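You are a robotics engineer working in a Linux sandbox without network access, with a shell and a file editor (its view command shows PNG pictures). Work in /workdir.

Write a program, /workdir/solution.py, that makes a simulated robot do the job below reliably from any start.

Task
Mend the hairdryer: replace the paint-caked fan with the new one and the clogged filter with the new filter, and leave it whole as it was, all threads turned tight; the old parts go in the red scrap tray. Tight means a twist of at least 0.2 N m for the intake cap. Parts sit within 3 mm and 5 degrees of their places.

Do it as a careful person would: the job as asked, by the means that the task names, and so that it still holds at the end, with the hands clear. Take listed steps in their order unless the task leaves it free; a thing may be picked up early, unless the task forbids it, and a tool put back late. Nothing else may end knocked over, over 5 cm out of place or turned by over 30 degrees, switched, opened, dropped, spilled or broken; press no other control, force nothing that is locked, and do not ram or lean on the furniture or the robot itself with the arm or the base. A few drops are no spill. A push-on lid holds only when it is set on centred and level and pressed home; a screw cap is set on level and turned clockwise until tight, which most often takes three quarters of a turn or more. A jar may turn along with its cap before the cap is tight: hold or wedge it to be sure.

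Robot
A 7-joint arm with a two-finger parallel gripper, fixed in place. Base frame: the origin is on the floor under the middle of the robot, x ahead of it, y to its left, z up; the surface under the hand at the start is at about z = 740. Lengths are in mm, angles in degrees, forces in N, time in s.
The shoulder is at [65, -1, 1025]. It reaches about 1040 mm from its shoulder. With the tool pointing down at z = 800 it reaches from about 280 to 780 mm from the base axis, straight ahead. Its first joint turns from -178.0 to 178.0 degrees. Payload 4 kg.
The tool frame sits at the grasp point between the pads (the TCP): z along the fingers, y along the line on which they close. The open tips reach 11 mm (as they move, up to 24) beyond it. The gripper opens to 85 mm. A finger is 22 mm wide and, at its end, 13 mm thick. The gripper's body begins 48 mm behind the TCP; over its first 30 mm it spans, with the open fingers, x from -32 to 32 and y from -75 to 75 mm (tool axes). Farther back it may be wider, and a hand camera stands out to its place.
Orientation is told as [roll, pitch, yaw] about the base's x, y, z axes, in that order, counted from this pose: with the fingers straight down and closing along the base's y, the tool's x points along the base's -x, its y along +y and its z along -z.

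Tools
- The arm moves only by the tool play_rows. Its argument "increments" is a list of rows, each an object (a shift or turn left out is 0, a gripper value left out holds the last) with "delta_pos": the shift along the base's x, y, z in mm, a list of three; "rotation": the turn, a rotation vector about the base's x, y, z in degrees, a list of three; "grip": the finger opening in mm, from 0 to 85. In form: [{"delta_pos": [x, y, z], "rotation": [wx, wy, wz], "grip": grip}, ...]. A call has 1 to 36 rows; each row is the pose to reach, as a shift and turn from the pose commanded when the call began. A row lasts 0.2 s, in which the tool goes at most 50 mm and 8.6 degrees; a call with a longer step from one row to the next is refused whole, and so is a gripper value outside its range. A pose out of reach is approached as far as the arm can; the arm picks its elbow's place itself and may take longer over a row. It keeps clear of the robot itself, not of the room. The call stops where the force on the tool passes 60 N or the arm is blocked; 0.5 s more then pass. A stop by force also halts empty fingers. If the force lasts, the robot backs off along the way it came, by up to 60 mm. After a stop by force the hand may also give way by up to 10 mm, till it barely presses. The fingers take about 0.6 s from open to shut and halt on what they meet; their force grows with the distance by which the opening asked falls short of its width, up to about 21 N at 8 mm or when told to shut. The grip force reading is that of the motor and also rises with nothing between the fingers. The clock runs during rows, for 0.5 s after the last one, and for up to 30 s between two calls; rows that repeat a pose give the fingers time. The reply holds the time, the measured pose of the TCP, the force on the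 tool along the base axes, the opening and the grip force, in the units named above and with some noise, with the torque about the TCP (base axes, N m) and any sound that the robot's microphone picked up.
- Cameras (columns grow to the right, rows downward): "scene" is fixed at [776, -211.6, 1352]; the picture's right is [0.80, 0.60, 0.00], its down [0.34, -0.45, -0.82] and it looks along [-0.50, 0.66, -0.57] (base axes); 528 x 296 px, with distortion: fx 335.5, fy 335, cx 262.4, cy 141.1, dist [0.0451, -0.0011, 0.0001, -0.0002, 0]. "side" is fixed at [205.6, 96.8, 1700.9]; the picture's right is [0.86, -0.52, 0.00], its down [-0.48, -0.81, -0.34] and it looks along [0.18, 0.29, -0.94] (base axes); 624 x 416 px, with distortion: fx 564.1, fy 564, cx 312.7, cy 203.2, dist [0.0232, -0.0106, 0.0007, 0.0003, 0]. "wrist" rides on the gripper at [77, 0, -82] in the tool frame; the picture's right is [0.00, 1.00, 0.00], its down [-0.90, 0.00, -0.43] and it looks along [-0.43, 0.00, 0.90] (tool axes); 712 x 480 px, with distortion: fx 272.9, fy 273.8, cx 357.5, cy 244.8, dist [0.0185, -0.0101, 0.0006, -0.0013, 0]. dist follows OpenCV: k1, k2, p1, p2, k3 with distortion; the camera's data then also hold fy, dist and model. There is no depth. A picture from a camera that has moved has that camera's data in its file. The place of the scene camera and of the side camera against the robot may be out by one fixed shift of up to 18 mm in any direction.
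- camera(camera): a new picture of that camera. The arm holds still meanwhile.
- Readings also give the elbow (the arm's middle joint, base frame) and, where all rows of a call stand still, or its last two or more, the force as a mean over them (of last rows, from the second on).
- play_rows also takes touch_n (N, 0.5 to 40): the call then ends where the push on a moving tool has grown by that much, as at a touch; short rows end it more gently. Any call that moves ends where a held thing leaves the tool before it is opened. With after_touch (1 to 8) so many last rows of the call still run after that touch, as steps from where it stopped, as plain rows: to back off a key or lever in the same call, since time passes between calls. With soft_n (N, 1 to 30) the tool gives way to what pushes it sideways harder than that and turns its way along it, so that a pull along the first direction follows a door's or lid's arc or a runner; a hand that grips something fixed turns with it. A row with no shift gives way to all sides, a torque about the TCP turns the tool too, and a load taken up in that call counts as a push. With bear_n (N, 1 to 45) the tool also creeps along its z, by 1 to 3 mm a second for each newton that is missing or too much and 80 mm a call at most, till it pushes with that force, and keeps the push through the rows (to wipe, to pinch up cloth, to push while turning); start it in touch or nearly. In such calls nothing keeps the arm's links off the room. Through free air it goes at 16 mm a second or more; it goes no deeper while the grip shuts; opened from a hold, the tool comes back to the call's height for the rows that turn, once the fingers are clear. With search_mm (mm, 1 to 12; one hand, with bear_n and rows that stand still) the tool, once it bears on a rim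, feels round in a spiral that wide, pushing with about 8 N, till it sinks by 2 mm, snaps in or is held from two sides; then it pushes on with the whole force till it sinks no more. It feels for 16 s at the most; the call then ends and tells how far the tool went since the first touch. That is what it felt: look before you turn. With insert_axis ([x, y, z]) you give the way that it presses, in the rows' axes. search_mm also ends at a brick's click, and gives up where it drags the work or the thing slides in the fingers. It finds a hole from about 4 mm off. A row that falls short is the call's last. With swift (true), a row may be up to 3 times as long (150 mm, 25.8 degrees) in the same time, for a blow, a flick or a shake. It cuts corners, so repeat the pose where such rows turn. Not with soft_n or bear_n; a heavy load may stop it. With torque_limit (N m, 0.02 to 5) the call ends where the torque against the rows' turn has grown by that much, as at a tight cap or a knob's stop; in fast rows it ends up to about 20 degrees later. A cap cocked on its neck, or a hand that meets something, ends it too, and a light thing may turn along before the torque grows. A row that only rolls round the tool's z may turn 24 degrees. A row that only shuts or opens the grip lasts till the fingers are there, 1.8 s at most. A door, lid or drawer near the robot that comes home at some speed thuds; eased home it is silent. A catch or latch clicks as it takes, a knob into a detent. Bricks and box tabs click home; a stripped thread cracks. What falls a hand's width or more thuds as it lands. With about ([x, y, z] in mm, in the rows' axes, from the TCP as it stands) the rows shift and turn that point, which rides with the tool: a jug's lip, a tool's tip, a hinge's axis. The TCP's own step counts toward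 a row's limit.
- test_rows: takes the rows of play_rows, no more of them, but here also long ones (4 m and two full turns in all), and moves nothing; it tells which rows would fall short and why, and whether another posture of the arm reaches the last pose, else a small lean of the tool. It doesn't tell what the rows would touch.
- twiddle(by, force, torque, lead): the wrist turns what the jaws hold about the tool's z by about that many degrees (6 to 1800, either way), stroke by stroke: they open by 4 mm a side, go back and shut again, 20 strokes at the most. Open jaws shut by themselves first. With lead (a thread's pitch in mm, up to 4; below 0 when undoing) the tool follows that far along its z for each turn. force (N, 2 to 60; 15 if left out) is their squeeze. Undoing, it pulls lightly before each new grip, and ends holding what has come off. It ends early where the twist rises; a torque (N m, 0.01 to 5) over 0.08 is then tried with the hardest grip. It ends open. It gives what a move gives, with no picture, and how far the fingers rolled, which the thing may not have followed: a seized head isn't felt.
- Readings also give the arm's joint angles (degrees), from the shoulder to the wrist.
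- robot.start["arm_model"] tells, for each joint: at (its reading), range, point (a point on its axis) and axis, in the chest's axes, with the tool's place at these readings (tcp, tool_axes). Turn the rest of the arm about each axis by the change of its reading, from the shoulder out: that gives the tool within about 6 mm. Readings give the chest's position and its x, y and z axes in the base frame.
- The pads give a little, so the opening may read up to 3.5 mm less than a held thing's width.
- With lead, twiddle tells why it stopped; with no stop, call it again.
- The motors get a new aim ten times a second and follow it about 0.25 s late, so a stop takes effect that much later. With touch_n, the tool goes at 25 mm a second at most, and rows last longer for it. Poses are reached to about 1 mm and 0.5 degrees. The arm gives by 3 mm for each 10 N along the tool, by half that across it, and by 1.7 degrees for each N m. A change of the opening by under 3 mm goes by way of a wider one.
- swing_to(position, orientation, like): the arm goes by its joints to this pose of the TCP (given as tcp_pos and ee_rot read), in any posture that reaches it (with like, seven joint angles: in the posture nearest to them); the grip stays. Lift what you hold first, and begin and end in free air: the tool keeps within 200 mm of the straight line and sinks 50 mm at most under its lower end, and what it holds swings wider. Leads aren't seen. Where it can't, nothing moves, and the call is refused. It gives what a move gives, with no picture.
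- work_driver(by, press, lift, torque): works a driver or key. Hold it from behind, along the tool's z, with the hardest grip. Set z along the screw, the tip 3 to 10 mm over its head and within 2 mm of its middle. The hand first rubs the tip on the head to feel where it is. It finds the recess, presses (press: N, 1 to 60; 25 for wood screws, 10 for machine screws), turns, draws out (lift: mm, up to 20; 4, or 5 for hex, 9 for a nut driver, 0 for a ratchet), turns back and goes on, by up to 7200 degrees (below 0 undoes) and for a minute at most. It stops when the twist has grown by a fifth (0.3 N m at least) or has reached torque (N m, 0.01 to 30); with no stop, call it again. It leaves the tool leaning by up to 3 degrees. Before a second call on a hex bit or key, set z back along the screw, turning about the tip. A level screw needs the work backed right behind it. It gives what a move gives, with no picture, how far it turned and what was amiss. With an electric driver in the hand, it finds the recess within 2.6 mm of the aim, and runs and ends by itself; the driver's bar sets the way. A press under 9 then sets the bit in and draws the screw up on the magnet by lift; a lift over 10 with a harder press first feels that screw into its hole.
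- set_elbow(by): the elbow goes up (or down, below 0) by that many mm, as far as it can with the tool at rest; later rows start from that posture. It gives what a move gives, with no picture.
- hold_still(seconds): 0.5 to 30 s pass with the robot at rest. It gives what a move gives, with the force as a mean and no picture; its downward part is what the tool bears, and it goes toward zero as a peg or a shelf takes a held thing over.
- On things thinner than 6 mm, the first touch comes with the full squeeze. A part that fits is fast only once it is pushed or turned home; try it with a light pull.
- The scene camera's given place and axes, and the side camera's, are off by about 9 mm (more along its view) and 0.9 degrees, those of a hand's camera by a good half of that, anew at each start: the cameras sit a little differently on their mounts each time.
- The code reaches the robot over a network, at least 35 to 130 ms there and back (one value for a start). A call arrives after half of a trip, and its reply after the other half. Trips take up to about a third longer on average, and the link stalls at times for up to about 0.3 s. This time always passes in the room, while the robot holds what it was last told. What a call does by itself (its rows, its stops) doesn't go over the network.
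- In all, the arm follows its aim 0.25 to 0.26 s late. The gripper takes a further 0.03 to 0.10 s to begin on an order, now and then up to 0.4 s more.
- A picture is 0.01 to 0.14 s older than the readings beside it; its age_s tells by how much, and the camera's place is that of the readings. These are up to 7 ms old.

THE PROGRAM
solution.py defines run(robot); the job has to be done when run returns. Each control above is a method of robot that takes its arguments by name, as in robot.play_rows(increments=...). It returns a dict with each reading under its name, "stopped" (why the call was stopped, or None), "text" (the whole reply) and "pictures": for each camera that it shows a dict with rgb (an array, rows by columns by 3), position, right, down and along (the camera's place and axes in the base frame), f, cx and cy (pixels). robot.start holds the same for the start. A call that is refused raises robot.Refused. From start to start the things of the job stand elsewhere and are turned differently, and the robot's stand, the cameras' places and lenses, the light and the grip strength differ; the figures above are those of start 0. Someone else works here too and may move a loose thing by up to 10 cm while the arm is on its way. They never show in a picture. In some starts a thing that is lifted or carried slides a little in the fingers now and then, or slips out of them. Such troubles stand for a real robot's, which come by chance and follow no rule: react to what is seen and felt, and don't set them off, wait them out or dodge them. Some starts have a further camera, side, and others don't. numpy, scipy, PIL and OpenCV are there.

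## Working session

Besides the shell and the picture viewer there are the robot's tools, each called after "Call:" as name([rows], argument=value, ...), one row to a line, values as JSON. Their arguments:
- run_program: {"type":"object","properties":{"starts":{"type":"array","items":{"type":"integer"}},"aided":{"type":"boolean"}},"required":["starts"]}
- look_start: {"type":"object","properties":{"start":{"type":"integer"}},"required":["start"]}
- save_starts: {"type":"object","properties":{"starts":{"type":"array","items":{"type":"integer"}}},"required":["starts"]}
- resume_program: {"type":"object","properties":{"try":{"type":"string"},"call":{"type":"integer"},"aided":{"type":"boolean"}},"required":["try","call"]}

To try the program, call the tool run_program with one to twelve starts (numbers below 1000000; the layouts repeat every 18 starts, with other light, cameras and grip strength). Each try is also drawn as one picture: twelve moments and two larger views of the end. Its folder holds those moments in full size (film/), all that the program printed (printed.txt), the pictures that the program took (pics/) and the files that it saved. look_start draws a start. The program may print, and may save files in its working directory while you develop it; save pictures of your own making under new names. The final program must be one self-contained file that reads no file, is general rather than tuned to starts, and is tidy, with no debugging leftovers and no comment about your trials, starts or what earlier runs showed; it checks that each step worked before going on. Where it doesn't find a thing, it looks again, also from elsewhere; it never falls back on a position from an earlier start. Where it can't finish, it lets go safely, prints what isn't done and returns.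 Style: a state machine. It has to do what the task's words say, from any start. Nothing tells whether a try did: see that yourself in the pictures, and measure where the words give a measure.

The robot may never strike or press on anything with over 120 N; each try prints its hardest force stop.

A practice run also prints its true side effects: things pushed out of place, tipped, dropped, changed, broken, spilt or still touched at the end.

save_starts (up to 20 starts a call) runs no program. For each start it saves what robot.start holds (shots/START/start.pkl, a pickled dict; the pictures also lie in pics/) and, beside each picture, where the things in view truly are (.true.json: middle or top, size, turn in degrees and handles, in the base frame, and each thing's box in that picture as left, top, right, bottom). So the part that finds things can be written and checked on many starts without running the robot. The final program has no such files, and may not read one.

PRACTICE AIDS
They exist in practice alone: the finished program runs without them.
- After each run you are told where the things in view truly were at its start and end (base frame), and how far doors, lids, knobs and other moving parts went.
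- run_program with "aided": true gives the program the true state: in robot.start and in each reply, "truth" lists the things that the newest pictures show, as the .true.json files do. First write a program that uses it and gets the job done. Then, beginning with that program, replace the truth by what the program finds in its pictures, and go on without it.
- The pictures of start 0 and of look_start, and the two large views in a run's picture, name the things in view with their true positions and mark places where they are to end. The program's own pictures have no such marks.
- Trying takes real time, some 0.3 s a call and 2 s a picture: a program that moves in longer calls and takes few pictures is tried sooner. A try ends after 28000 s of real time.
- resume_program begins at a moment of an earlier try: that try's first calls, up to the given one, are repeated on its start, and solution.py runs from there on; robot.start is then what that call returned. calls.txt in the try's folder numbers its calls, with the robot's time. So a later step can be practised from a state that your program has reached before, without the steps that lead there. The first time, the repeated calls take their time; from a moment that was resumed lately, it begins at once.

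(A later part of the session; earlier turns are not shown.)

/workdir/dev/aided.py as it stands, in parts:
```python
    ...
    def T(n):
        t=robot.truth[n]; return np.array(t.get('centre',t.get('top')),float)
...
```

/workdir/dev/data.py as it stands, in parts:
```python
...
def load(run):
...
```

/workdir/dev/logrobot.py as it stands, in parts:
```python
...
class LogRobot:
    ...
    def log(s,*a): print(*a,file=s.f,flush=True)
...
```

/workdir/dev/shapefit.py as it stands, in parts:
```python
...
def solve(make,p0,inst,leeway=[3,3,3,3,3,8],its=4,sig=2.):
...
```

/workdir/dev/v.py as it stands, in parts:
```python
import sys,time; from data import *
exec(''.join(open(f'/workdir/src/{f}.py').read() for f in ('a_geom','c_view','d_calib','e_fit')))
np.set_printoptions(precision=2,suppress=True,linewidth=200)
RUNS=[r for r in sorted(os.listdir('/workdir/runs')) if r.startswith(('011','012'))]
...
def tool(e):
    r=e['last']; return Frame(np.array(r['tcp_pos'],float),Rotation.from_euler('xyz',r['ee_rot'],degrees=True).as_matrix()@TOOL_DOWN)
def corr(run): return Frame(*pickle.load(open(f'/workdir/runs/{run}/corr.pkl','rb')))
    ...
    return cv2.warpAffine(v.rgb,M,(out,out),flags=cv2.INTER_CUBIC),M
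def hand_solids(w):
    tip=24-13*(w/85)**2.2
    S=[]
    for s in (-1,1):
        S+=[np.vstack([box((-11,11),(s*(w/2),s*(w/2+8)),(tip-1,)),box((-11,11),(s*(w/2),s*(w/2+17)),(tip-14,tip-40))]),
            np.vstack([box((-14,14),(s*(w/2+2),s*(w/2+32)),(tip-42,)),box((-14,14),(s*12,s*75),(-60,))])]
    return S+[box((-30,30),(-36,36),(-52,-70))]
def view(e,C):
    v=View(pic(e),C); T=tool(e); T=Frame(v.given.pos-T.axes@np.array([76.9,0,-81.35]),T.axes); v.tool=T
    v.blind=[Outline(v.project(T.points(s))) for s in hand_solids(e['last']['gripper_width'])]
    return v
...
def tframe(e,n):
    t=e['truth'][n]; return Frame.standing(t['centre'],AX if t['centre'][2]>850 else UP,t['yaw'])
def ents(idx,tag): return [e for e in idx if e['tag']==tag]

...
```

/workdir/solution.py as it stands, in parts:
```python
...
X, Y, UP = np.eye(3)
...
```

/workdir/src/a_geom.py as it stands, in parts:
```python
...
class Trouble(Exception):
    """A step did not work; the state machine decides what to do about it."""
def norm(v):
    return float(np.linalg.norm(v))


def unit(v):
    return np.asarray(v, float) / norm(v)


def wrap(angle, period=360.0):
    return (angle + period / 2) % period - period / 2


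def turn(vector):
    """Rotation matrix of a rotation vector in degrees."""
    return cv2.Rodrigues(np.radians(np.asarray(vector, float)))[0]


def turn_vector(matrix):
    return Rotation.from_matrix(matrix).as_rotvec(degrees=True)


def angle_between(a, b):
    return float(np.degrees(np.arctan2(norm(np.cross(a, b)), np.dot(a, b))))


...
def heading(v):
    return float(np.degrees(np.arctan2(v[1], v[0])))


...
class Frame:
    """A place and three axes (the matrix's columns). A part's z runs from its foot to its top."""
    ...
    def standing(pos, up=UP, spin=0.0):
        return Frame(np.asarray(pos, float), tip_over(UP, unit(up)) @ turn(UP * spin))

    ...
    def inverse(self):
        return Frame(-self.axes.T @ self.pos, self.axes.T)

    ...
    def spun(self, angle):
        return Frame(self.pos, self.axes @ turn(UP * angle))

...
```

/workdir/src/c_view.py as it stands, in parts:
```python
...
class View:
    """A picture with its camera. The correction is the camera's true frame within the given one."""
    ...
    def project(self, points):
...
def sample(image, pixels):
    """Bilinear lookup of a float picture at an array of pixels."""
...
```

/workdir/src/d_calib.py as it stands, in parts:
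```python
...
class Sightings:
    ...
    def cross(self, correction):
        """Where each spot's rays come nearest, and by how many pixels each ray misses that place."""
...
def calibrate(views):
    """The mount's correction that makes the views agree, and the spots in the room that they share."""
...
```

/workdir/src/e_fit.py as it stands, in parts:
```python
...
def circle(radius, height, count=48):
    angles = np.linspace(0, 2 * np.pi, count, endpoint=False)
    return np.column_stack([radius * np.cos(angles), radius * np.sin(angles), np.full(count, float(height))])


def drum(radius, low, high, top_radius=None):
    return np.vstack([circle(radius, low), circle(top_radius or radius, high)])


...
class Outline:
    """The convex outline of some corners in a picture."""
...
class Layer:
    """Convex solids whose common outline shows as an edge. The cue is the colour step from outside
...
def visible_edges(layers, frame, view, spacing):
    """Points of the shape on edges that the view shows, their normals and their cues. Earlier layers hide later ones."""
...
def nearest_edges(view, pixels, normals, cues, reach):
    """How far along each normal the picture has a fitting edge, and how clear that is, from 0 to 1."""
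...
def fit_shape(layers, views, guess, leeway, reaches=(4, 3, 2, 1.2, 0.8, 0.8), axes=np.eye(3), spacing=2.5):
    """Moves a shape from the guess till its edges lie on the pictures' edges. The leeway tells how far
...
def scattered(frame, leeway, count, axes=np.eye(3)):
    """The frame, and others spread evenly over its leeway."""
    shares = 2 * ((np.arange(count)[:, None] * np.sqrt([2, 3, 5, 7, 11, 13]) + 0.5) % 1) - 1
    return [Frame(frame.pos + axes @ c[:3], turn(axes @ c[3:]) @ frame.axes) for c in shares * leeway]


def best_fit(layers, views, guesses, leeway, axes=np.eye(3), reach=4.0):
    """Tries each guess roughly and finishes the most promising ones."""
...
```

```bash
cd /workdir && cat > src/f_things.py <<'E'
# ---------------------------------------------------------------- the things and their measures

TABLE = 740.0
BOARD_THICKNESS = 6.0
DRYER_HEIGHT = 154.6            # from the board to the middle of the cap, with the dryer in its holder

YELLOW, PURPLE, RED = (0.5, 0.5, -1.0), (0.3, -1.0, 0.7), (1.0, -0.5, -0.5)
LIGHT, DARK, BLACK_ON_PURPLE = (0.33, 0.33, 0.33), (-0.33, -0.33, -0.33), (-0.45, 0.4, -0.75)


def fan_shape(cue):
    blade = box((6, 19), (-6.7, 6.7), (-0.55, 0.55)) @ turn(36 * X).T - 6.8 * UP
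    return [Layer([drum(7, -12, 13)] + [blade @ turn(UP * angle).T for angle in range(0, 360, 60)], cue)]


def handle_solid():
    section = circle(1, 0, 16)[:, [2, 0, 1]]
    section = np.sign(section) * np.abs(section) ** 0.6 * [0, 11.8, 18.1] - 52.3 * UP
    return np.vstack([section + 20 * X, section + 80 * X])


def hand_solids(opening):
    """Fingers, knuckles and palm, in the tool's frame."""
    tip, solids = finger_reach(opening), [box((-30, 30), (-36, 36), (-52, -70))]
    for side in (-1, 1):
        pad = side * opening / 2
        solids += [np.vstack([box((-11, 11), (pad, pad + 8 * side), (tip - 1,)),
                              box((-11, 11), (pad, pad + 17 * side), (tip - 14, tip - 40))]),
                   np.vstack([box((-14, 14), (pad + 2 * side, pad + 32 * side), (tip - 42,)),
                              box((-14, 14), (12 * side, 75 * side), (-60,))])]
    return solids


def finger_reach(opening):
    return 24 - 13 * (np.clip(opening, 0, 85) / 85) ** 2.2


def hand_balls(opening):
    """Balls (x, y, z, radius) that enclose the hand, its camera and the wrist."""
    tip, pad = finger_reach(opening), opening / 2
    balls = [(0, 0, -80, 36), (84, 0, -96, 25), (-42, 0, -120, 20)] + [(0, 0, z, 44) for z in range(-300, -100, 45)]
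    for side in (-1, 1):
        balls += [(x, side * (pad + 6.5), tip - back, 7.5) for x in (-4.5, 4.5) for back in (6.5, 18, 30)]
        balls += [(0, side * (47 + 0.17 * opening), z, 15) for z in (-48, -72)]
        balls += [(0, side * (pad + 14), tip - 48, 17), (58, side * 28, -150, 28)]
    return np.array(balls, float)


def block(xs, ys, zs, spacing=6.0):
    """Points that fill a box."""
    return box(*(np.linspace(low, high, int((high - low) / spacing) + 2) for low, high in (xs, ys, zs)))


def post(radius, low, high):
    """Points that fill a drum."""
    return np.vstack([circle(r, z, int(r) + 3) for r in np.arange(radius, 0, -7) for z in np.linspace(low, high, int((high - low) / 6) + 2)])


CAP_SHAPE = ([Layer([circle(radius, 24.7)], None, 1) for radius in (25.15, 21.25, 17.9, 13.7, 10.4, 6.25)]
             + [Layer([drum(28.8, -24.1, 24.7)], DARK)])
FILTER_SHAPE = [Layer([circle(21.45, 18.8)], DARK, 1), Layer([drum(24, 13.7, 18.8)]),
                Layer([drum(22.9, -15.45, 13.7)]), Layer([drum(24.15, -17.9, -15.45)])]
CLOGGED_SHAPE = [Layer([drum(24, -17.9, 18.8)])]
TRAY_SHAPE = [Layer([box((-55, 55), (-80, 80), (2, 22))], RED)]
TRAY_BULK = np.vstack([block(xs, ys, (0, 22)) for side in (-1, 1)
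                       for xs, ys in ((sorted((50 * side, 55 * side)), (-80, 80)), ((-55, 55), sorted((75 * side, 80 * side))))])

# The dryer's frame lies in the middle of its screwed-on cap, with x along the handle.
BODY_SHAPE = [Layer([drum(20.8, -14.1, -13.6)], LIGHT), Layer([drum(24.5, -24.3, -16.7)], BLACK_ON_PURPLE),
              Layer([np.vstack([drum(28.9, -67, -24.3), circle(25.5, -82.5)]), handle_solid()], PURPLE)]
BODY_BOXES = [((-54, 108), (-51, 51), (-155, -138)), ((-42, 42), (-42, 42), (-138, -105)),
              ((35, 75), (-32, 32), (-138, -38)), ((20, 142), (-24, 36), (-80, -28))]
BODY_BULK = np.vstack([post(30, -105, -14)] + [block(*sides) for sides in BODY_BOXES])


@dataclass(frozen=True)
class Kind:
    """What the parts of one sort share. Heights count along the part's axis from its frame."""
    radius: float
    foot: float
    top: float
    width: float        # where the fingers close on it
    hold: float         # height of the point that is gripped
    depth: float        # how far beyond the TCP that point lies
    seat: float         # height of its frame in the dryer's when it is fitted
    entry: float        # how far over its seat it first can meet the dryer
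    home: float         # how far over its seat it may stop when it has gone on properly
    spin_step: int      # the fan fits its six-sided shaft every 60 degrees


CAP = Kind(radius=29, foot=24.3, top=24.7, width=58, hold=4, depth=0, seat=0, entry=47, home=9.5, spin_step=15)
FILTER = Kind(radius=24, foot=18.5, top=18.8, width=48, hold=5, depth=6, seat=2.8, entry=17, home=1.6, spin_step=15)
FAN = Kind(radius=20, foot=12, top=13, width=14, hold=8, depth=17.5, seat=2.2, entry=13, home=2.2, spin_step=60)


@dataclass(eq=False)
class Part:
    name: str
    kind: Kind
    shape: list
    colour: tuple       # how it stands out from the bench, as weights of the logarithms of red, green and blue
    sure: float         # the least score of a fit that is believed
    pose: Frame = None  # where it was last seen

    @property
    def solids(self):
        return [solid for layer in self.shape if not layer.marking for solid in layer.solids]

    @property
    def bulk(self):
        return self.pose.points(post(self.kind.radius, -self.kind.foot, self.kind.top))


def raised(shape, height, shows=True):
    return [Layer([solid + UP * height for solid in layer.solids], layer.cue, layer.marking, shows) for layer in shape]


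E
cat > src/g_find.py <<'E'
# ---------------------------------------------------------------- searching pictures

class Plan:
    """A level square seen from above, onto which pictures are laid."""

    def __init__(self, middle, half, cell):
        steps = np.arange(-half, half + cell, cell)
        self.cell = cell
        self.points = np.stack([*np.meshgrid(steps, steps), np.zeros((len(steps),) * 2)], axis=-1) + middle

    def lay(self, views, measure):
        """The mean of a measure of colour over the views, and how many of them show each cell."""
        total, count = 0.0, 0.0
        for view in views:
            pixels = view.project(self.points).astype(np.float32)
            free = np.ones(view.rgb.shape[:2], np.float32)
            for outline in view.blind:
                cv2.fillConvexPoly(free, np.round(outline.corners).astype(np.int32), 0.0)
            shown = cv2.remap(free, pixels, None, cv2.INTER_NEAREST) * (view.frame.local(self.points)[..., 2] > 50)
            total = total + shown * cv2.remap(measure(view.smooth + 8).astype(np.float32), pixels, None, cv2.INTER_LINEAR)
            count = count + shown
        return total / np.maximum(count, 1), count

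    def around(self, values, inner, outer):
        """The mean over a ring round each cell."""
        reach = int(outer / self.cell) + 1
        distance = np.hypot(*np.mgrid[-reach:reach + 1, -reach:reach + 1]) * self.cell
        ring = ((distance >= inner) & (distance <= outer)).astype(np.float32)
        return cv2.filter2D(values.astype(np.float32), -1, ring / ring.sum(), borderType=cv2.BORDER_CONSTANT)

    def peaks(self, values, least, count, apart):
        values, found = values.copy(), []
        while len(found) < count and values.max() > least:
            found.append(self.points.reshape(-1, 3)[values.argmax()])
            values[np.linalg.norm(self.points - found[-1], axis=-1) < apart] = least
        return found


def is_green(rgb):
    return (rgb[..., 1] > 1.17 * rgb[..., 0]) & (rgb[..., 1] > 1.06 * rgb[..., 2])


def is_red(rgb):
    return rgb[..., 0] > 1.7 * np.maximum(rgb[..., 1], rgb[..., 2])


def is_purple(rgb):
    return (rgb[..., 2] > 1.4 * rgb[..., 1]) & (rgb[..., 0] > 1.1 * rgb[..., 1])


def is_wood(rgb):
    warmth = rgb[..., 0] / rgb[..., 2]
    return (warmth > 1.17) & (warmth < 2.0) & (rgb[..., 1] < rgb[..., 0]) & (rgb[..., 1] > rgb[..., 2])


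def find_holder(views):
    """The green holder with the purple dryer over it, roughly; None if the views don't show it."""
    low, high = Plan(UP * (TABLE + 25), 1000, 8), Plan(UP * (TABLE + 105), 1000, 8)
    green = low.around(low.lay(views, is_green)[0], 0, 80)
    purple = high.around(high.lay(views, is_purple)[0], 0, 90)
    found = low.peaks(green * (purple > 0.02), 0.08, 1, 100)
    return found[0] if found else None


def spots(views, colour, middle, half, radius, count):
    """Places at the middle's height where a patch of about this radius stands out in this colour."""
    plan = Plan(middle, half, 2.5)
    values, seen = plan.lay(views, lambda rgb: np.log(rgb) @ np.float32(colour))
    weights = seen / len(views)
    inner, outer = (plan.around(weights, *ring) for ring in ((0, 0.85 * radius), (1.3 * radius, 1.9 * radius)))
    contrast = (plan.around(values * weights, 0, 0.85 * radius) / np.maximum(inner, 1e-3)
                - plan.around(values * weights, 1.3 * radius, 1.9 * radius) / np.maximum(outer, 1e-3))
    return plan.peaks(contrast * np.sqrt(np.maximum(inner, 0)) * (outer > 0.1), 0.04, count, 1.5 * radius)


def find_dryer(views, holder):
    """The closed dryer's frame, from the rings of its cap and then from its handle."""
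    top = UP * (TABLE + BOARD_THICKNESS + DRYER_HEIGHT + CAP.top)
    leeway = np.array([5, 5, 5, 2, 2, 0.01])
    guesses = [guess for spot in spots(views, DARK, holder * [1, 1, 0] + top, 130, CAP.radius, 2)
               for guess in scattered(Frame.standing(spot - UP * CAP.top), leeway, 5)]
    cap = best_fit(CAP_SHAPE, views, guesses, leeway, reach=6) if guesses else None
    if cap is None or cap.score < 0.4:
        raise Trouble("the dryer's cap was not found")
    handle = raised(CAP_SHAPE[-1:], 0, shows=False) + [Layer([handle_solid()], PURPLE)]
    purple = [sum(np.mean(is_purple(sample(view.smooth, view.project(cap.frame.spun(spin).points(
        block((35, 75), (-8, 8), (-50, -38))))))) for view in views) for spin in range(0, 360, 5)]
    guess = cap.frame.spun(5 * int(np.argmax(purple)))
    return fit_shape(CAP_SHAPE + BODY_SHAPE, views, guess, [1, 1, 1, 1, 1, 8]).frame


def find_tray(views, middle, floor):
    """The red tray's frame, at its underside and with y along its length; None if it isn't seen."""
    plan = Plan(np.array([*middle[:2], floor + 15]), 480, 3)
    red = cv2.morphologyEx(np.uint8(plan.lay(views, is_red)[0] > 0.45), cv2.MORPH_CLOSE, np.ones((5, 5), np.uint8))
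    count, labels, stats, _ = cv2.connectedComponentsWithStats(red)
    fits = []
    for label in 1 + np.flatnonzero(stats[1:, cv2.CC_STAT_AREA] * plan.cell ** 2 > 4000):
        centre, _, angle = cv2.minAreaRect(np.float32(plan.points[labels == label][:, :2]))
        guesses = [Frame.standing([*centre, floor], UP, angle + quarter) for quarter in (0, 90)]
        fits.append(best_fit(TRAY_SHAPE, views, guesses, [20, 20, 0.5, 0.1, 0.1, 10], reach=14))
    best = max(fits, key=lambda fit: fit.score, default=None)
    return best.frame if best and best.score > 0.35 else None


def find_wall(points, dryer):
    """The corners of a sloping or upright panel beside the work, from spots that stand high; None if there is none."""
    distance = np.linalg.norm((points - dryer.pos)[:, :2], axis=1)
    points = points[(points[:, 2] > TABLE + 35) & (points[:, 2] < TABLE + 400) & (distance > 150) & (distance < 550)]
    if len(points) < 20:
        return None
    triples = points[np.random.default_rng(0).integers(len(points), size=(400, 3))]
    normals = np.cross(triples[:, 1] - triples[:, 0], triples[:, 2] - triples[:, 0])
    lengths = np.linalg.norm(normals, axis=1, keepdims=True)
    near = np.abs(np.einsum("tpi,ti->tp", points - triples[:, :1], normals)) < 3 * lengths
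    near &= np.abs(normals[:, 2:]) < 0.9 * lengths
    points = points[near[near.sum(axis=1).argmax()]]
    if len(points) < 20:
        return None
    middle = points.mean(axis=0)
    normal = np.linalg.svd(points - middle, full_matrices=False)[2][2]
    across = unit(np.cross(normal, UP))
    slope = unit(UP - normal * normal[2])
    frame = Frame(middle, np.column_stack([across, slope, np.cross(across, slope)]))
    local = frame.local(points)
    sides = ((local[:, 0].min() - 35, local[:, 0].max() + 35), ((TABLE - middle[2]) / slope[2], local[:, 1].max() + 35))
    return frame.points(block(*sides, (0, 0), 8.0))


E
cat > dev/w.py <<'E'
import sys,time; from data import *
exec(''.join(open(f'/workdir/src/{f}.py').read() for f in ('a_geom','c_view','d_calib','e_fit','f_things','g_find')))
s=open('/workdir/dev/v.py').read()
exec(s[s.index('np.set_print'):s.index('def hand_solids')]+s[s.index('def view('):s.index('YEL=')])
E
cat > dev/t10.py <<'E'
from w import *
for s in range(18):
    st=pickle.load(open(f'/workdir/shots/{s}/start.pkl','rb'))
    import json
    tr={}
    for f in glob.glob(f'/workdir/shots/{s}/pics/*.true.json')+glob.glob(f'/workdir/shots/{s}/*.true.json'):
        j=json.load(open(f)); j=j if isinstance(j,list) else j.get('things',j)
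        for t in j: tr[t['name']]=t
    c=np.array(tr['intake cap']['centre']); out=[]
    for cams in (('scene','side','wrist'),('scene','wrist'),('scene',),('wrist',)):
        h=find_holder([View(st['pictures'][k]) for k in cams]); out.append(None if h is None else np.round(turn(UP*45)@(h-c))[:2])
    print(s,*out)
for run in RUNS:
    idx=load(run); C=corr(run); V=[view(e,C) for e in idx[1:5]]; T=tframe(idx[1],'intake cap'); t=time.time()
    D=find_dryer(V,T.pos+T.axes[:,0]*30+T.axes[:,1]*15); t1=time.time()
    tr=find_tray(V,D.pos,746); t2=time.time(); tt=idx[1]['truth']['red scrap tray']
    W=find_wall(calibrate(V)[1],D); L=None if W is None else Frame.standing(D.pos*[1,1,0],UP,-45).local(W)
    print(run,D.pos-T.pos,turn_vector(T.axes.T@D.axes),'tray',tr.pos-tt['top'],round(wrap(heading(tr.axes[:,0])-tt['yaw'],180),1),'%.1f %.1f'%(t1-t,t2-t1),'wall',None if W is None else (np.round(L.min(0)),np.round(L.max(0)),len(W)))
E
cd dev; OMP_NUM_THREADS=1 python t10.py
```

```text
0 [33. -4.] [28.  2.] [ 45. -15.] [16. -9.]
1 [16. -0.] [21.  6.] [-7.  0.] [27. -0.]
2 [ 25. -21.] [ 25. -21.] [ 19. -26.] [ 30. -15.]
3 [ 14. -14.] [14. -3.] [ 14. -14.] [14. -3.]
4 [ 25. -10.] [ 20. -16.] [ 54. -27.] [ 14. -10.]
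5 [22. -4.] [ 22. -15.] [16. -9.] [28. -9.]
6 [ 27. -16.] [ 33. -10.] [ 38. -16.] [ 27. -16.]
7 [ 25. -10.] [ 25. -10.] [ 20. -16.] [ 25. -10.]
8 [25. -3.] [31.  3.] [48.  8.] [ 25. -14.]
9 [ 15. -13.] [21. -8.] [ 15. -13.] [26. -2.]
10 [11. -3.] [-23. -14.] [-28.  -8.] [ 34. -25.]
11 [27. -7.] [33. -1.] [ 33. -13.] [27.  4.]
12 [ 21. -13.] [21. -1.] [-13.  10.] [ 33. -13.]
13 [17. -7.] [ 23. -13.] [ 17. -18.] [23. -1.]
14 [17.  3.] [11.  8.] [6. 3.] [17. 14.]
15 [ 28. -19.] [28. -8.] [ 56. -25.] [22. -2.]
16 [26. -6.] [21. -1.] [ -2. -23.] [32. -1.]
17 [ 25. -13.] [19. -8.] [25. -2.] [ 19. -19.]
011_start1 [ 0.68  0.24 -1.37] [ 0.1  -0.37 -0.18] tray [ 1.43 -1.23 -5.11] 0.4 2.2 0.3 wall (array([-262.,  228.,  740.]), array([190., 325., 896.]), 2784)
011_start14 [-0.58  1.16 -0.17] [ 0.03 -0.29 -0.37] tray [ 0.63 -0.96 -4.49] -0.0 2.0 0.2 wall (array([-252.,  200.,  740.]), array([213., 295., 896.]), 2880)
011_start16 [ 0.5   0.19 -1.6 ] [-0.31 -0.39  0.13] tray [ 1.14 -1.06 -5.5 ] 0.2 2.1 0.2 wall (array([-257.,  138.,  740.]), array([215., 281., 939.]), 3600)
011_start5 [-0.35 -0.47 -0.54] [-0.04 -0.34 -0.16] tray [ 0.41 -1.74 -4.72] -0.0 3.2 0.3 wall (array([-167.,  152.,  740.]), array([313., 329., 889.]), 2880)
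012_start10 [ 0.96  0.29 -1.22] [-0.   -0.34 -0.26] tray [ 2.39 -1.77 -4.18] 0.1 3.0 0.3 wall (array([-194.,  134.,  740.]), array([272., 295., 928.]), 3364)
012_start11 [-0.84 -0.06 -0.4 ] [ 0.28 -0.31 -0.45] tray [ 0.12 -1.12 -4.61] 0.2 3.0 0.3 wall (array([-139.,  169.,  740.]), array([200., 271., 902.]), 2200)
012_start13 [-0.08  1.27 -1.54] [ 0.01 -0.29 -0.25] tray [ 1.95 -0.36 -4.82] 0.1 2.7 0.2 wall (array([-284.,  168.,  740.]), array([191., 317., 897.]), 2880)
012_start2 [-1.57  1.01 -1.34] [-0.05 -0.17 -0.19] tray [-0.36  0.3  -5.17] 0.1 1.8 0.3 wall (array([-215.,  153.,  740.]), array([226., 324., 930.]), 3190)
012_start3 [ 0.02  1.28 -0.55] [-0.15 -0.18 -0.16] tray [-0.37 -0.12 -4.77] 0.0 1.8 0.2 wall (array([-234.,  140.,  740.]), array([188., 276., 932.]), 3074)
012_start4 [-1.13 -0.76 -0.64] [-0.03 -0.3  -0.21] tray [ 1.27 -3.09 -4.39] 0.1 1.8 0.2 wall (array([-230.,  185.,  740.]), array([220., 323., 897.]), 2736)
012_start6 [-1.12 -0.44 -0.86] [-0.19 -0.31 -0.07] tray [-1.55 -0.94 -4.73] -0.1 2.0 0.2 wall (array([-190.,  183.,  740.]), array([193., 312., 895.]), 2304)
012_start7 [-1.31 -0.57 -1.47] [-0.02 -0.24 -0.21] tray [-0.94 -0.59 -5.26] 0.0 1.9 0.3 wall (array([-190.,  152.,  740.]), array([234., 281., 917.]), 2916)
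012_start8 [-1.07 -0.43 -0.44] [ 0.07 -0.37 -0.28] tray [-1.1  -1.95 -4.57] 0.0 2.8 0.2 wall (array([-142.,  182.,  740.]), array([232., 305., 905.]), 2400)
012_start9 [-0.43  1.62 -0.81] [-0.01 -0.33 -0.18] tray [ 2.01 -1.23 -4.34] 0.1 1.7 0.2 wall (array([-240.,  160.,  740.]), array([232., 331., 903.]), 2950)
```

```bash
cd /workdir && python - <<'E'
s=open('src/g_find.py').read()
s=s.replace("    handle = raised(CAP_SHAPE[-1:], 0, shows=False) + [Layer([handle_solid()], PURPLE)]\n","")
s=s.replace("local[:, 1].max() + 35))","local[:, 1].max() + 130))")
open('src/g_find.py','w').write(s)
s=open('src/f_things.py').read()
s=s.replace("int((high - low) / spacing) + 2) for low, high in (xs","int(np.ceil((high - low) / spacing)) + 1) for low, high in (xs").replace("154.6 ","154.2 ")
open('src/f_things.py','w').write(s)
E
cat > dev/t11.py <<'E'
from w import *
P={'new fan':Part('',FAN,fan_shape(YELLOW),YELLOW,.5),'new filter':Part('',FILTER,FILTER_SHAPE,(-.6,0,1.3),.5),'intake cap':Part('',CAP,CAP_SHAPE,DARK,.5)}
for run in RUNS[int(sys.argv[1])::2]:
    idx=load(run); C=corr(run); V=[view(e,C) for e in idx[1:5]]; D=tframe(idx[1],'intake cap'); W=find_wall(calibrate(V)[1],D)
    def bl(v):
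        S=[D.points(box(*b)) for b in BODY_BOXES]+[D.points(drum(30,-105,25)),W]
        v.blind=v.blind+[Outline(v.project(s)) for s in S]; return v
    out=''
    for n,p in P.items():
        for es in (idx[3:5],ents(idx,n+' far')[-1:]):
            if 'cap' in n and len(es)==2: continue
            V=[bl(view(e,C)) for e in es]; c=np.array([e['truth'][n]['centre'] for e in idx if n in e['truth'] and e['call']<=es[-1]['call']][-1]); t=time.time()
            sp=spots(V,p.colour,np.array([*D.pos[:2],746+p.kind.foot]),400,p.kind.radius,5); r=[]
            for s in sp:
                lw=np.array([5,5,4,8,8,30 if 'fan' in n else .01])
                f=best_fit(p.shape,V,scattered(Frame.standing(s),lw,6),lw,reach=6); r.append((norm(f.frame.pos-c),f.score,f.count,norm(s-c)))
            k=[i for i,x in enumerate(r) if x[0]<5]; fa=max([x for x in r if x[0]>=5],key=lambda x:x[1],default=(0,0,0,0))
            out+=' | '+('#%d %.1f %.2f'%(k[0],*r[k[0]][:2]) if k else 'MISS %.0f'%min(x[3] for x in r))+' (%.2f n%d d%.0f)'%(fa[1],fa[2],fa[0])
    print(run[9:].ljust(2),out,'%.1f'%(time.time()-t),flush=True)
E
cd dev; export OMP_NUM_THREADS=1; python t11.py 0 > /tmp/a.txt 2>&1 & OMP_NUM_THREADS=1 python t11.py 1; wait; cat /tmp/a.txt
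```

```text
14  | #0 0.9 0.95 (0.23 n71 d196) | #0 1.2 0.97 (0.17 n44 d261) | #0 1.7 0.66 (0.10 n282 d342) | #0 4.8 0.68 (0.21 n119 d275) | #2 1.4 0.89 (0.20 n61 d444) 2.7
5   | #0 1.4 0.90 (0.19 n92 d427) | #0 1.3 0.97 (0.26 n30 d506) | #0 1.5 0.71 (0.11 n285 d219) | MISS 8 (0.63 n132 d5) | #2 1.1 0.90 (0.17 n199 d280) 2.7
11  | #0 2.6 0.90 (0.16 n97 d425) | #0 1.1 0.97 (0.27 n36 d476) | #0 2.8 0.74 (0.11 n289 d108) | MISS 7 (0.86 n125 d5) | #2 1.2 0.89 (0.16 n269 d146) 2.6
2   | #0 1.8 0.95 (0.16 n93 d252) | #0 2.2 0.96 (0.21 n53 d337) | MISS 7 (0.65 n230 d5) | MISS 8 (0.69 n127 d7) | #2 2.3 0.87 (0.24 n64 d302) 2.2
4   | #0 1.8 0.93 (0.18 n92 d201) | #0 2.9 0.95 (0.28 n20 d298) | #1 1.4 0.60 (0.15 n272 d262) | #0 4.0 0.59 (0.12 n151 d106) | #3 1.6 0.86 (0.17 n258 d253) 2.2
7   | #0 1.5 0.96 (0.20 n102 d314) | #0 3.0 0.98 (0.25 n49 d365) | #0 4.8 0.83 (0.18 n220 d467) | MISS 10 (0.90 n122 d8) | #2 1.5 0.90 (0.25 n186 d317) 1.5
9   | #0 1.5 0.94 (0.17 n46 d389) | #0 2.4 0.96 (0.21 n41 d371) | #0 3.7 0.59 (0.12 n254 d250) | #1 2.4 0.53 (0.39 n48 d345) | #2 1.4 0.90 (0.37 n71 d398) 1.3
1   | #0 1.3 0.93 (0.19 n93 d344) | #0 2.4 0.98 (0.19 n24 d348) | #0 1.1 0.61 (0.13 n243 d249) | #0 1.5 0.93 (0.34 n64 d381) | #3 1.4 0.89 (0.22 n98 d336) 2.0
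16  | #0 1.1 0.93 (0.19 n102 d403) | #0 1.1 0.98 (0.16 n17 d394) | #0 1.6 0.71 (0.11 n295 d122) | #0 3.5 0.93 (0.24 n97 d144) | #0 0.5 0.89 (0.15 n286 d182) 2.6
10  | #0 1.5 0.94 (0.20 n73 d396) | #0 2.6 0.96 (0.17 n33 d474) | MISS 69 (0.12 n232 d287) | #2 4.5 0.86 (0.30 n66 d374) | #2 1.3 0.91 (0.15 n120 d279) 2.5
13  | #0 2.6 0.88 (0.19 n77 d421) | #0 1.5 0.97 (0.29 n20 d510) | #0 4.3 0.59 (0.12 n285 d163) | #0 4.8 0.70 (0.18 n93 d251) | #2 2.6 0.52 (0.19 n247 d146) 1.9
3   | #0 1.3 0.96 (0.19 n81 d224) | #0 0.9 0.97 (0.27 n11 d329) | #0 1.5 0.60 (0.14 n273 d166) | MISS 5 (0.66 n117 d6) | #1 3.5 0.53 (0.27 n28 d449) 2.6
6   | #0 0.9 0.95 (0.16 n47 d345) | #0 1.0 0.98 (0.25 n53 d343) | MISS 7 (0.58 n248 d5) | #0 4.9 0.55 (0.15 n134 d178) | #2 0.6 0.90 (0.25 n179 d369) 1.5
8   | #0 1.9 0.92 (0.17 n91 d223) | #0 2.6 0.94 (0.23 n37 d272) | #1 1.3 0.47 (0.15 n271 d88) | #3 3.9 0.56 (0.32 n63 d257) | MISS 7 (0.42 n314 d9) 1.5
```

```bash
cd /workdir && python - <<'E'
s=open('src/e_fit.py').read()
s=s[:s.index('@dataclass(frozen=True)\nclass Fit')]+'''@dataclass(frozen=True)
class Fit:
    frame: Frame
    score: float        # the share of the shape's edges that the pictures show
    count: int          # how many places on its edges were in sight
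    change: np.ndarray


def refine(shape, views, guess, leeway, axes, change, reaches, spacing):
    """Moves a shape, in a few rounds of shrinking reach, till its edges lie on the pictures' edges."""
    def moved(by):
        return Frame(guess.pos + axes @ by[:3], turn(axes @ by[3:]) @ guess.axes)

    prior = np.diag(1 / np.square(leeway))
    for reach_mm in reaches:
        frame, probes = moved(change), [moved(change + 0.01 * step) for step in np.eye(6)]
        left, right, hits = prior.copy(), -prior @ change, np.zeros(0)
        for view in views:
            depth = view.frame.local(frame.pos)[2]
            points, normals, cues = visible_edges(shape if depth > 50 else [], frame, view, spacing)
            if len(points) == 0:
                continue
            reach = max(1.8, reach_mm * view.focal[0] / depth)
            pixels = view.project(frame.points(points))
            offsets, clear = nearest_edges(view, pixels, normals, cues, reach)
            slopes = 100 * np.sum((view.project([p.points(points) for p in probes]) - pixels) * normals, axis=2)
            weights = 0.025 * spacing * clear / (1 + (offsets / (0.3 * reach)) ** 2)
            left += slopes * weights @ slopes.T
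            right += slopes @ (weights * offsets)
            hits = np.append(hits, clear * np.exp(-offsets ** 2))
        change = change + np.linalg.solve(left, right)
    return Fit(moved(change), hits.sum() / max(len(hits), 100 / spacing), len(hits), change)


def fit_shape(shape, views, guesses, leeway, tries=1, reach=4.0, axes=np.eye(3)):
    """The pose near one of the guesses that fits the views best. The leeway tells how far a guess may be
    off, along and about the axes; each guess is tried from several places spread over it."""
    starts = leeway * (2 * ((np.arange(tries)[:, None] * np.sqrt([2, 3, 5, 7, 11, 13]) + 0.5) % 1) - 1)
    rough = [(refine(shape, views, guess, leeway, axes, start, (reach, reach, reach / 2, 1.2, 0.8), 5.0), guess)
             for guess in guesses for start in starts]
    rough.sort(key=lambda pair: -pair[0].score)
    return max((refine(shape, views, guess, leeway, axes, fit.change, (2.0, 1.5, 1.0, 0.8, 0.8), 2.5)
                for fit, guess in rough[:2]), key=lambda fit: fit.score)


'''
open('src/e_fit.py','w').write(s)
s=open('src/g_find.py').read()
s=s.replace('''    leeway = np.array([5, 5, 5, 2, 2, 0.01])
    guesses = [guess for spot in spots(views, DARK, holder * [1, 1, 0] + top, 130, CAP.radius, 2)
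               for guess in scattered(Frame.standing(spot - UP * CAP.top), leeway, 5)]
    cap = best_fit(CAP_SHAPE, views, guesses, leeway, reach=6) if guesses else None
''','''    guesses = [Frame.standing(spot - UP * CAP.top) for spot in spots(views, DARK, holder * [1, 1, 0] + top, 130, CAP.radius, 2)]
    cap = fit_shape(CAP_SHAPE, views, guesses, [5, 5, 5, 2, 2, 0.01], tries=5, reach=6) if guesses else None
''').replace("views, guess, [1, 1, 1, 1, 1, 8]).frame","views, [guess], [1, 1, 1, 1, 1, 8], reach=2).frame").replace("best_fit(TRAY","fit_shape(TRAY")
open('src/g_find.py','w').write(s)
s=open('dev/t11.py').read()
s=s.replace("lw=np.array([5,5,4,8,8,30 if 'fan' in n else .01])","lw=np.array([6,6,2,6,6,30 if 'fan' in n else .01])").replace("best_fit(p.shape,V,scattered(Frame.standing(s),lw,6),lw,reach=6)","fit_shape(p.shape,V,[Frame.standing(s)],lw,tries=6,reach=6)").replace("idx[3:5],","idx[2:5],").replace("len(es)==2","len(es)>1")
open('dev/t11.py','w').write(s)
E
cat > dev/t8.py <<'E'
from w import *
for n,L in (('new fan',fan_shape(YELLOW)),('new filter',FILTER_SHAPE),('intake cap',CAP_SHAPE)):
  print(n)
  for run in RUNS:
    idx=load(run); C=corr(run)
    if not ents(idx,n+' aligned'): continue
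    es=[ents(idx,n+' '+t)[-1] for t in ('far','near')]; T=tframe(es[1],n)
    w=fit_shape(L,[view(e,C) for e in es],[T],[5,5,4,8,8,10 if 'fan' in n else .01],tries=4)
    out='%5.1f%5.1f%5.1f t%4.1f/%-2d'%(*(w.frame.pos-T.pos),angle_between(w.frame.z,UP),es[1]['truth'][n]['tilt']); h0=None
    for t in ('held','over','aligned'):
        e=ents(idx,n+' '+t)[-1]; v=view(e,C)
        if h0 is None: h0=view(ents(idx,n+' gripped')[-1],C).tool.inverse()@w.frame
        f=fit_shape(L,[v],[v.tool@h0],[3,1,5,1,1.5,3 if 'fan' in n else .01],tries=8,axes=v.tool.axes); h=v.tool.inverse()@f.frame
        r=turn_vector(h.axes@h0.axes.T)
        out+=' |%5.1f%5.1f%5.1f r%5.1f%5.1f %.2f'%(*(h.pos-h0.pos),r[0],r[1],f.score)
    print(run[9:].ljust(2),'%.2f'%w.score,out)
E
cd dev; export OMP_NUM_THREADS=1; (python t11.py 0; python t11.py 1) > /tmp/a.txt 2>&1 & OMP_NUM_THREADS=1 python t8.py; wait; cat /tmp/a.txt
```

```text
new fan
1  0.84   0.5 -0.5 -0.9 t 0.6/0  | -0.1 -0.4  0.9 r  0.1 -0.1 0.94 |  0.0 -0.1  0.8 r  0.0 -0.0 0.94 |  0.1 -0.5  0.7 r  0.1 -0.0 0.90
14 0.95  -0.5  0.4 -0.5 t 0.2/0  |  0.2 -0.2 -0.8 r  0.0 -0.0 0.89 | -0.2 -0.3  0.0 r  0.1 -0.0 0.90 | -0.1 -0.2 -0.1 r  0.0 -0.0 0.89
16 0.92   0.7  0.6 -1.0 t 0.4/0  |  0.3  0.1 -0.3 r -0.0  0.0 0.91 |  0.4  0.1 -0.4 r -0.0 -0.0 0.91 |  0.4  0.2 -0.6 r -0.0 -0.0 0.90
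5  0.85   0.6 -1.3  0.0 t10.0/15 |  0.2 -0.3  0.0 r -0.1 -0.1 0.52 | -0.0 -0.2  0.3 r -0.1 -0.1 0.56 |  0.5 -0.3  0.1 r -0.0 -0.0 0.53
10 0.93   1.1  0.4 -0.3 t 1.0/0  |  0.0 -0.0  0.4 r  0.0 -0.1 0.78 | -0.2  0.2  1.2 r -0.0 -0.1 0.89 | -0.1  0.0  1.1 r  0.0 -0.1 0.90
11 0.72  -0.0  0.1  0.6 t 8.5/15 |  0.2 -0.1  0.6 r -0.1 -0.1 0.58 |  0.7 -0.2  0.1 r -0.1 -0.1 0.51 |  0.5 -0.1  0.0 r -0.1 -0.1 0.62
13 0.80   0.7  1.0 -0.5 t 9.6/15 | -0.0  0.7  0.3 r -0.1 -0.0 0.62 | -0.0  0.8  0.7 r -0.1 -0.0 0.59 |  0.1  0.7  0.7 r -0.1 -0.0 0.67
2  0.91  -0.6  0.7 -1.3 t 0.3/0  | -0.1 -0.1  0.4 r  0.0  0.0 0.91 | -0.5 -0.2  0.9 r  0.0 -0.0 0.77 | -0.5 -0.2  0.9 r  0.0 -0.1 0.81
3  0.94  -0.6  0.4 -0.2 t 0.2/0  | -0.2  1.0  0.3 r -0.1 -0.0 0.84 |  0.5  1.0  2.7 r -0.1 -0.1 0.70 |  0.5  1.0  3.1 r -0.1 -0.1 0.72
4  0.93  -1.3 -0.7 -0.6 t 0.2/0  | -0.6 -0.4  0.5 r  0.1 -0.0 0.82 | -0.5 -0.1  0.3 r  0.1 -0.1 0.91 | -0.4 -0.3  0.1 r  0.1 -0.1 0.92
6  0.93  -0.6  0.1 -1.1 t 0.6/0  |  0.2 -0.3  0.1 r  0.0  0.0 0.88 |  0.1 -0.2  0.3 r  0.0 -0.0 0.78 |  0.4 -0.2  0.2 r  0.0 -0.0 0.84
7  0.89  -0.5 -1.2 -0.7 t 0.5/0  | -0.4  0.2  0.6 r -0.0 -0.1 0.93 | -0.4  0.2  0.6 r  0.1 -0.1 0.86 | -0.5  0.3  0.5 r  0.0 -0.0 0.92
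8  0.91  -0.6 -0.9 -0.8 t 0.2/0  | -0.2 -0.4  0.5 r  0.1 -0.0 0.87 | -0.1 -0.4  0.1 r  0.0 -0.0 0.90 |  0.1 -0.4 -0.0 r  0.1 -0.0 0.88
9  0.88   0.0  0.8 -0.5 t 0.1/0  |  0.2 -0.1  0.1 r  0.0 -0.0 0.85 | -0.1  0.0  0.3 r  0.0 -0.1 0.90 |  0.3 -0.1  0.2 r  0.0  0.0 0.92
new filter
1  0.89   0.5 -0.9 -0.9 t 3.2/0  | -0.6 -0.5  1.0 r -0.1  0.1 0.70 | -0.6 -0.3  1.0 r -0.0  0.3 0.72 |  0.3 -0.5  0.7 r -0.2  1.9 0.73
14 0.76  -0.6  0.8  0.4 t 0.2/0  |  0.3  0.0 -0.2 r -0.3  0.3 0.79 |  0.4 -0.1 -0.3 r -0.1  0.3 0.81 |  0.6 -0.1 -0.1 r -0.1  0.5 0.80
16 0.77   0.1  0.3 -0.6 t 0.4/0  |  0.6  0.1 -1.0 r -0.1  0.5 0.83 |  0.5  0.3 -1.1 r -0.2  0.5 0.79 |  0.5  0.2 -1.1 r -0.1  0.5 0.81
5  0.75  -1.1 -1.0 -0.2 t 0.5/0  |  0.3  0.5 -0.5 r -0.1  0.8 0.83 |  0.2  0.7 -0.8 r -0.1  0.7 0.82 |  0.5  0.7 -0.5 r -0.2  0.8 0.83
10 0.77   1.4 -0.9 -0.6 t 8.3/8  |  0.1 -0.6 -0.1 r  0.1  0.3 0.80 |  0.4 -0.5 -0.2 r -0.0  0.6 0.82 |  0.4 -0.6 -0.2 r  0.0  0.6 0.82
11 0.74  -0.9  0.1  1.2 t 0.4/0  | -0.5  0.3  0.3 r -0.0 -0.0 0.81 | -0.3  0.4  0.3 r  0.0  0.1 0.84 | -0.4  0.3  0.2 r  0.0  0.0 0.84
13 0.74   0.6  0.2 -1.0 t 0.5/0  |  0.3 -0.0 -0.3 r -0.1  0.8 0.83 |  0.3  0.2 -0.3 r -0.2  0.8 0.81 |  0.3 -0.1 -0.3 r -0.1  0.8 0.79
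2  0.72  -1.8  0.2 -0.9 t 0.5/0  |  0.2  0.5 -0.6 r  0.1  0.6 0.79 |  0.5  0.4 -0.6 r  0.1  0.6 0.76 |  0.4  0.3 -0.7 r  0.2  0.6 0.78
3  0.77   0.4  1.3 -0.1 t 0.4/0  |  0.8 -0.3 -0.2 r -0.2  0.5 0.75 |  0.8 -0.6 -0.3 r -0.0  0.5 0.79 |  0.8 -0.5 -0.3 r -0.1  0.5 0.80
4  0.70  -0.6 -0.8 -0.1 t 0.5/0  |  0.3  0.5 -0.1 r  0.1  0.4 0.84 |  0.5  0.5 -0.2 r  0.1  0.6 0.80 |  0.5  0.4 -0.2 r  0.0  0.6 0.83
6  0.67  -1.2 -0.2 -0.3 t 0.6/0  |  0.1  0.0 -0.4 r  0.0  0.6 0.82 |  0.2 -0.0 -0.4 r  0.1  0.7 0.82 |  0.3  0.0 -0.4 r  0.1  0.7 0.84
7  0.75  -0.5 -1.7 -1.1 t 0.2/0  |  0.4  0.1 -0.3 r  0.1  0.5 0.84 |  0.4  0.2 -0.4 r  0.0  0.4 0.84 |  0.4  0.1 -0.4 r  0.0  0.5 0.85
8  0.67  -0.3 -0.8 -0.5 t 0.4/0  |  0.7  0.0 -0.4 r -0.2  0.4 0.76 |  0.7 -0.1 -0.5 r -0.1  0.4 0.64 |  0.8 -0.1 -0.5 r -0.2  0.4 0.70
9  0.66  -0.0  0.7 -0.5 t 0.8/0  |  0.7 -0.5 -0.2 r  0.1  0.7 0.77 |  1.0 -0.4 -0.1 r  0.0  0.9 0.77 |  0.9 -0.6 -0.3 r  0.1  0.9 0.78
intake cap
1  0.84   0.6 -1.0 -1.3 t 0.1/0  | -0.1 -0.4 -0.2 r -0.1 -0.2 0.80 | -0.1 -0.2 -0.3 r -0.3 -0.2 0.80 | -0.3 -0.3 -0.3 r -0.1 -0.4 0.81
14 0.73  -0.7  0.2  0.3 t 0.1/0  |  0.1 -0.2  0.2 r -0.2 -0.2 0.73 |  0.2 -0.1  0.2 r -0.2 -0.1 0.77 |  0.1 -0.2  0.2 r -0.1 -0.1 0.77
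16 0.86   0.0  0.1 -0.9 t 0.2/0  | -0.1  1.0  0.1 r  0.0 -0.1 0.80 | -1.3  1.0 -0.9 r -0.4  0.0 0.78 | -1.2  0.9 -0.7 r -0.3  0.1 0.77
5  0.84  -0.2 -1.0 -0.5 t 0.1/0  | -0.2 -0.2 -0.1 r -0.2 -0.2 0.74 | -0.0 -0.1 -0.0 r -0.3 -0.1 0.76 | -0.1 -0.4  0.0 r -0.1 -0.1 0.76
10 0.84   0.7 -0.2 -0.4 t 0.1/0  | -0.2  0.0  0.1 r -0.1 -0.3 0.72 | -0.2  0.2  0.1 r -0.3 -0.2 0.75 | -0.2 -0.1  0.1 r -0.1 -0.3 0.74
11 0.77  -1.3 -0.8 -0.3 t 0.1/0  |  0.5  0.3 -0.9 r  0.4 -0.1 0.78 |  0.7  0.3 -0.8 r  0.4  0.0 0.78 |  0.6  0.4 -0.8 r  0.4 -0.0 0.79
13 0.76   0.9  0.6 -0.9 t 0.2/0  | -0.2 -0.4  0.1 r -0.2 -0.3 0.75 | -0.1 -0.5  0.2 r -0.2 -0.2 0.77 | -0.2 -0.4  0.2 r -0.2 -0.2 0.77
2  0.75  -0.6  0.7 -0.9 t 0.2/0  |  0.0 -0.5  0.1 r  0.0 -0.2 0.73 |  0.1 -0.3 -0.0 r -0.0 -0.2 0.69 | -0.1 -0.5 -0.0 r  0.0 -0.3 0.72
3  0.82   0.1  0.6 -0.5 t 0.1/0  | -0.3  0.2 -0.2 r -0.3  0.0 0.76 | -0.2  0.2 -0.2 r -0.3  0.1 0.76 | -0.3  0.3 -0.1 r -0.3  0.0 0.76
4  0.82  -0.2 -1.3 -0.3 t 0.2/0  | -0.3 -0.9 -0.1 r -0.1 -0.4 0.70 | -0.3 -0.8 -0.1 r -0.2 -0.5 0.67 | -0.3 -0.9 -0.1 r -0.2 -0.4 0.63
6  0.85  -0.7  0.1 -0.9 t 0.1/0  |  0.0 -0.0 -0.3 r -0.1 -0.2 0.85 | -0.1  0.2 -0.5 r -0.2 -0.3 0.83 |  0.1 -0.0 -0.3 r -0.1 -0.2 0.83
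7  0.82  -0.2 -1.0 -1.3 t 0.2/0  | -0.4 -0.9 -0.3 r  0.4 -0.2 0.79 | -0.3 -0.8 -0.4 r  0.4 -0.2 0.81 | -0.5 -0.8 -0.4 r  0.4 -0.3 0.80
8  0.74  -0.7 -1.4 -0.4 t 0.3/0  | -0.2  1.1 -0.2 r  0.3 -0.1 0.68 | -0.2  1.0 -0.2 r  0.3 -0.2 0.65 | -0.2  1.0 -0.1 r  0.4 -0.1 0.67
9  0.84  -0.0  1.0 -0.7 t 0.1/0  |  0.2 -0.2 -0.4 r -0.2 -0.3 0.78 |  0.1 -0.4 -0.6 r -0.2 -0.4 0.77 |  0.1 -0.1 -0.5 r -0.2 -0.4 0.78
1   | #0 1.1 0.91 (0.10 n133 d343) | #0 1.0 0.97 (0.13 n47 d335) | #1 0.6 0.62 (0.11 n409 d249) | #0 0.8 0.90 (0.32 n62 d381) | #3 0.6 0.88 (0.20 n117 d337) 1.4
16  | #0 1.2 0.92 (0.15 n141 d405) | #0 1.1 0.98 (0.10 n72 d183) | #0 0.6 0.71 (0.11 n435 d117) | #0 1.0 0.82 (0.25 n99 d144) | #0 0.3 0.89 (0.14 n277 d184) 1.3
10  | #0 1.8 0.92 (0.10 n55 d497) | #0 1.8 0.95 (0.11 n51 d59) | MISS 66 (0.09 n450 d63) | #2 2.0 0.65 (0.23 n72 d377) | #2 1.1 0.90 (0.12 n253 d150) 1.9
13  | #0 3.1 0.51 (0.12 n103 d424) | #0 2.0 0.77 (0.07 n21 d510) | #0 0.9 0.56 (0.09 n264 d427) | #0 1.0 0.67 (0.14 n80 d425) | #2 2.5 0.51 (0.17 n256 d144) 1.4
3   | #0 1.2 0.94 (0.16 n107 d226) | #0 1.2 0.96 (0.12 n38 d190) | #0 1.5 0.61 (0.11 n412 d173) | #1 1.1 0.69 (0.20 n154 d409) | #1 2.9 0.50 (0.15 n29 d450) 1.5
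6   | #0 1.4 0.94 (0.16 n118 d255) | #0 1.3 0.98 (0.20 n55 d344) | #0 1.7 0.60 (0.11 n417 d97) | #0 3.7 0.48 (0.12 n139 d148) | #2 0.6 0.90 (0.20 n189 d369) 1.6
8   | #0 1.5 0.90 (0.12 n113 d223) | #0 1.8 0.93 (0.13 n36 d308) | #1 1.7 0.46 (0.13 n403 d101) | #3 1.5 0.57 (0.22 n68 d382) | #0 1.2 0.46 (0.13 n444 d219) 2.1
14  | #0 1.2 0.95 (0.15 n97 d198) | #0 1.2 0.96 (0.05 n50 d132) | #0 1.2 0.67 (0.10 n313 d366) | #0 1.8 0.57 (0.21 n180 d285) | #2 1.3 0.89 (0.09 n279 d97) 1.3
5   | #0 2.0 0.55 (0.15 n111 d425) | #0 2.6 0.77 (0.07 n35 d414) | #0 1.5 0.74 (0.09 n268 d429) | #1 3.1 0.53 (0.25 n70 d350) | #2 1.0 0.90 (0.15 n201 d278) 1.3
11  | #0 2.9 0.47 (0.15 n120 d427) | #0 1.1 0.75 (0.11 n39 d479) | #0 2.1 0.74 (0.15 n416 d64) | #0 2.3 0.70 (0.16 n102 d218) | #2 1.1 0.51 (0.15 n259 d147) 1.4
2   | #0 1.5 0.94 (0.07 n97 d338) | #0 1.7 0.96 (0.18 n55 d338) | #0 4.3 0.62 (0.10 n416 d177) | #0 2.5 0.56 (0.15 n87 d230) | #2 0.5 0.51 (0.15 n204 d300) 1.3
4   | #0 1.5 0.88 (0.13 n119 d200) | #0 1.7 0.94 (0.12 n34 d198) | #1 1.3 0.55 (0.13 n407 d262) | #0 2.9 0.52 (0.11 n153 d107) | #3 1.3 0.86 (0.13 n274 d256) 1.3
7   | #0 1.5 0.94 (0.10 n123 d309) | #0 1.8 0.96 (0.11 n51 d304) | #0 1.4 0.79 (0.13 n366 d468) | #0 3.6 0.66 (0.13 n141 d403) | #2 0.9 0.89 (0.17 n206 d315) 1.4
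9   | #0 1.1 0.94 (0.12 n111 d299) | #0 1.6 0.96 (0.10 n43 d272) | #0 1.3 0.51 (0.10 n178 d404) | #1 1.4 0.47 (0.21 n56 d348) | #2 2.2 0.55 (0.24 n66 d397) 1.5
```

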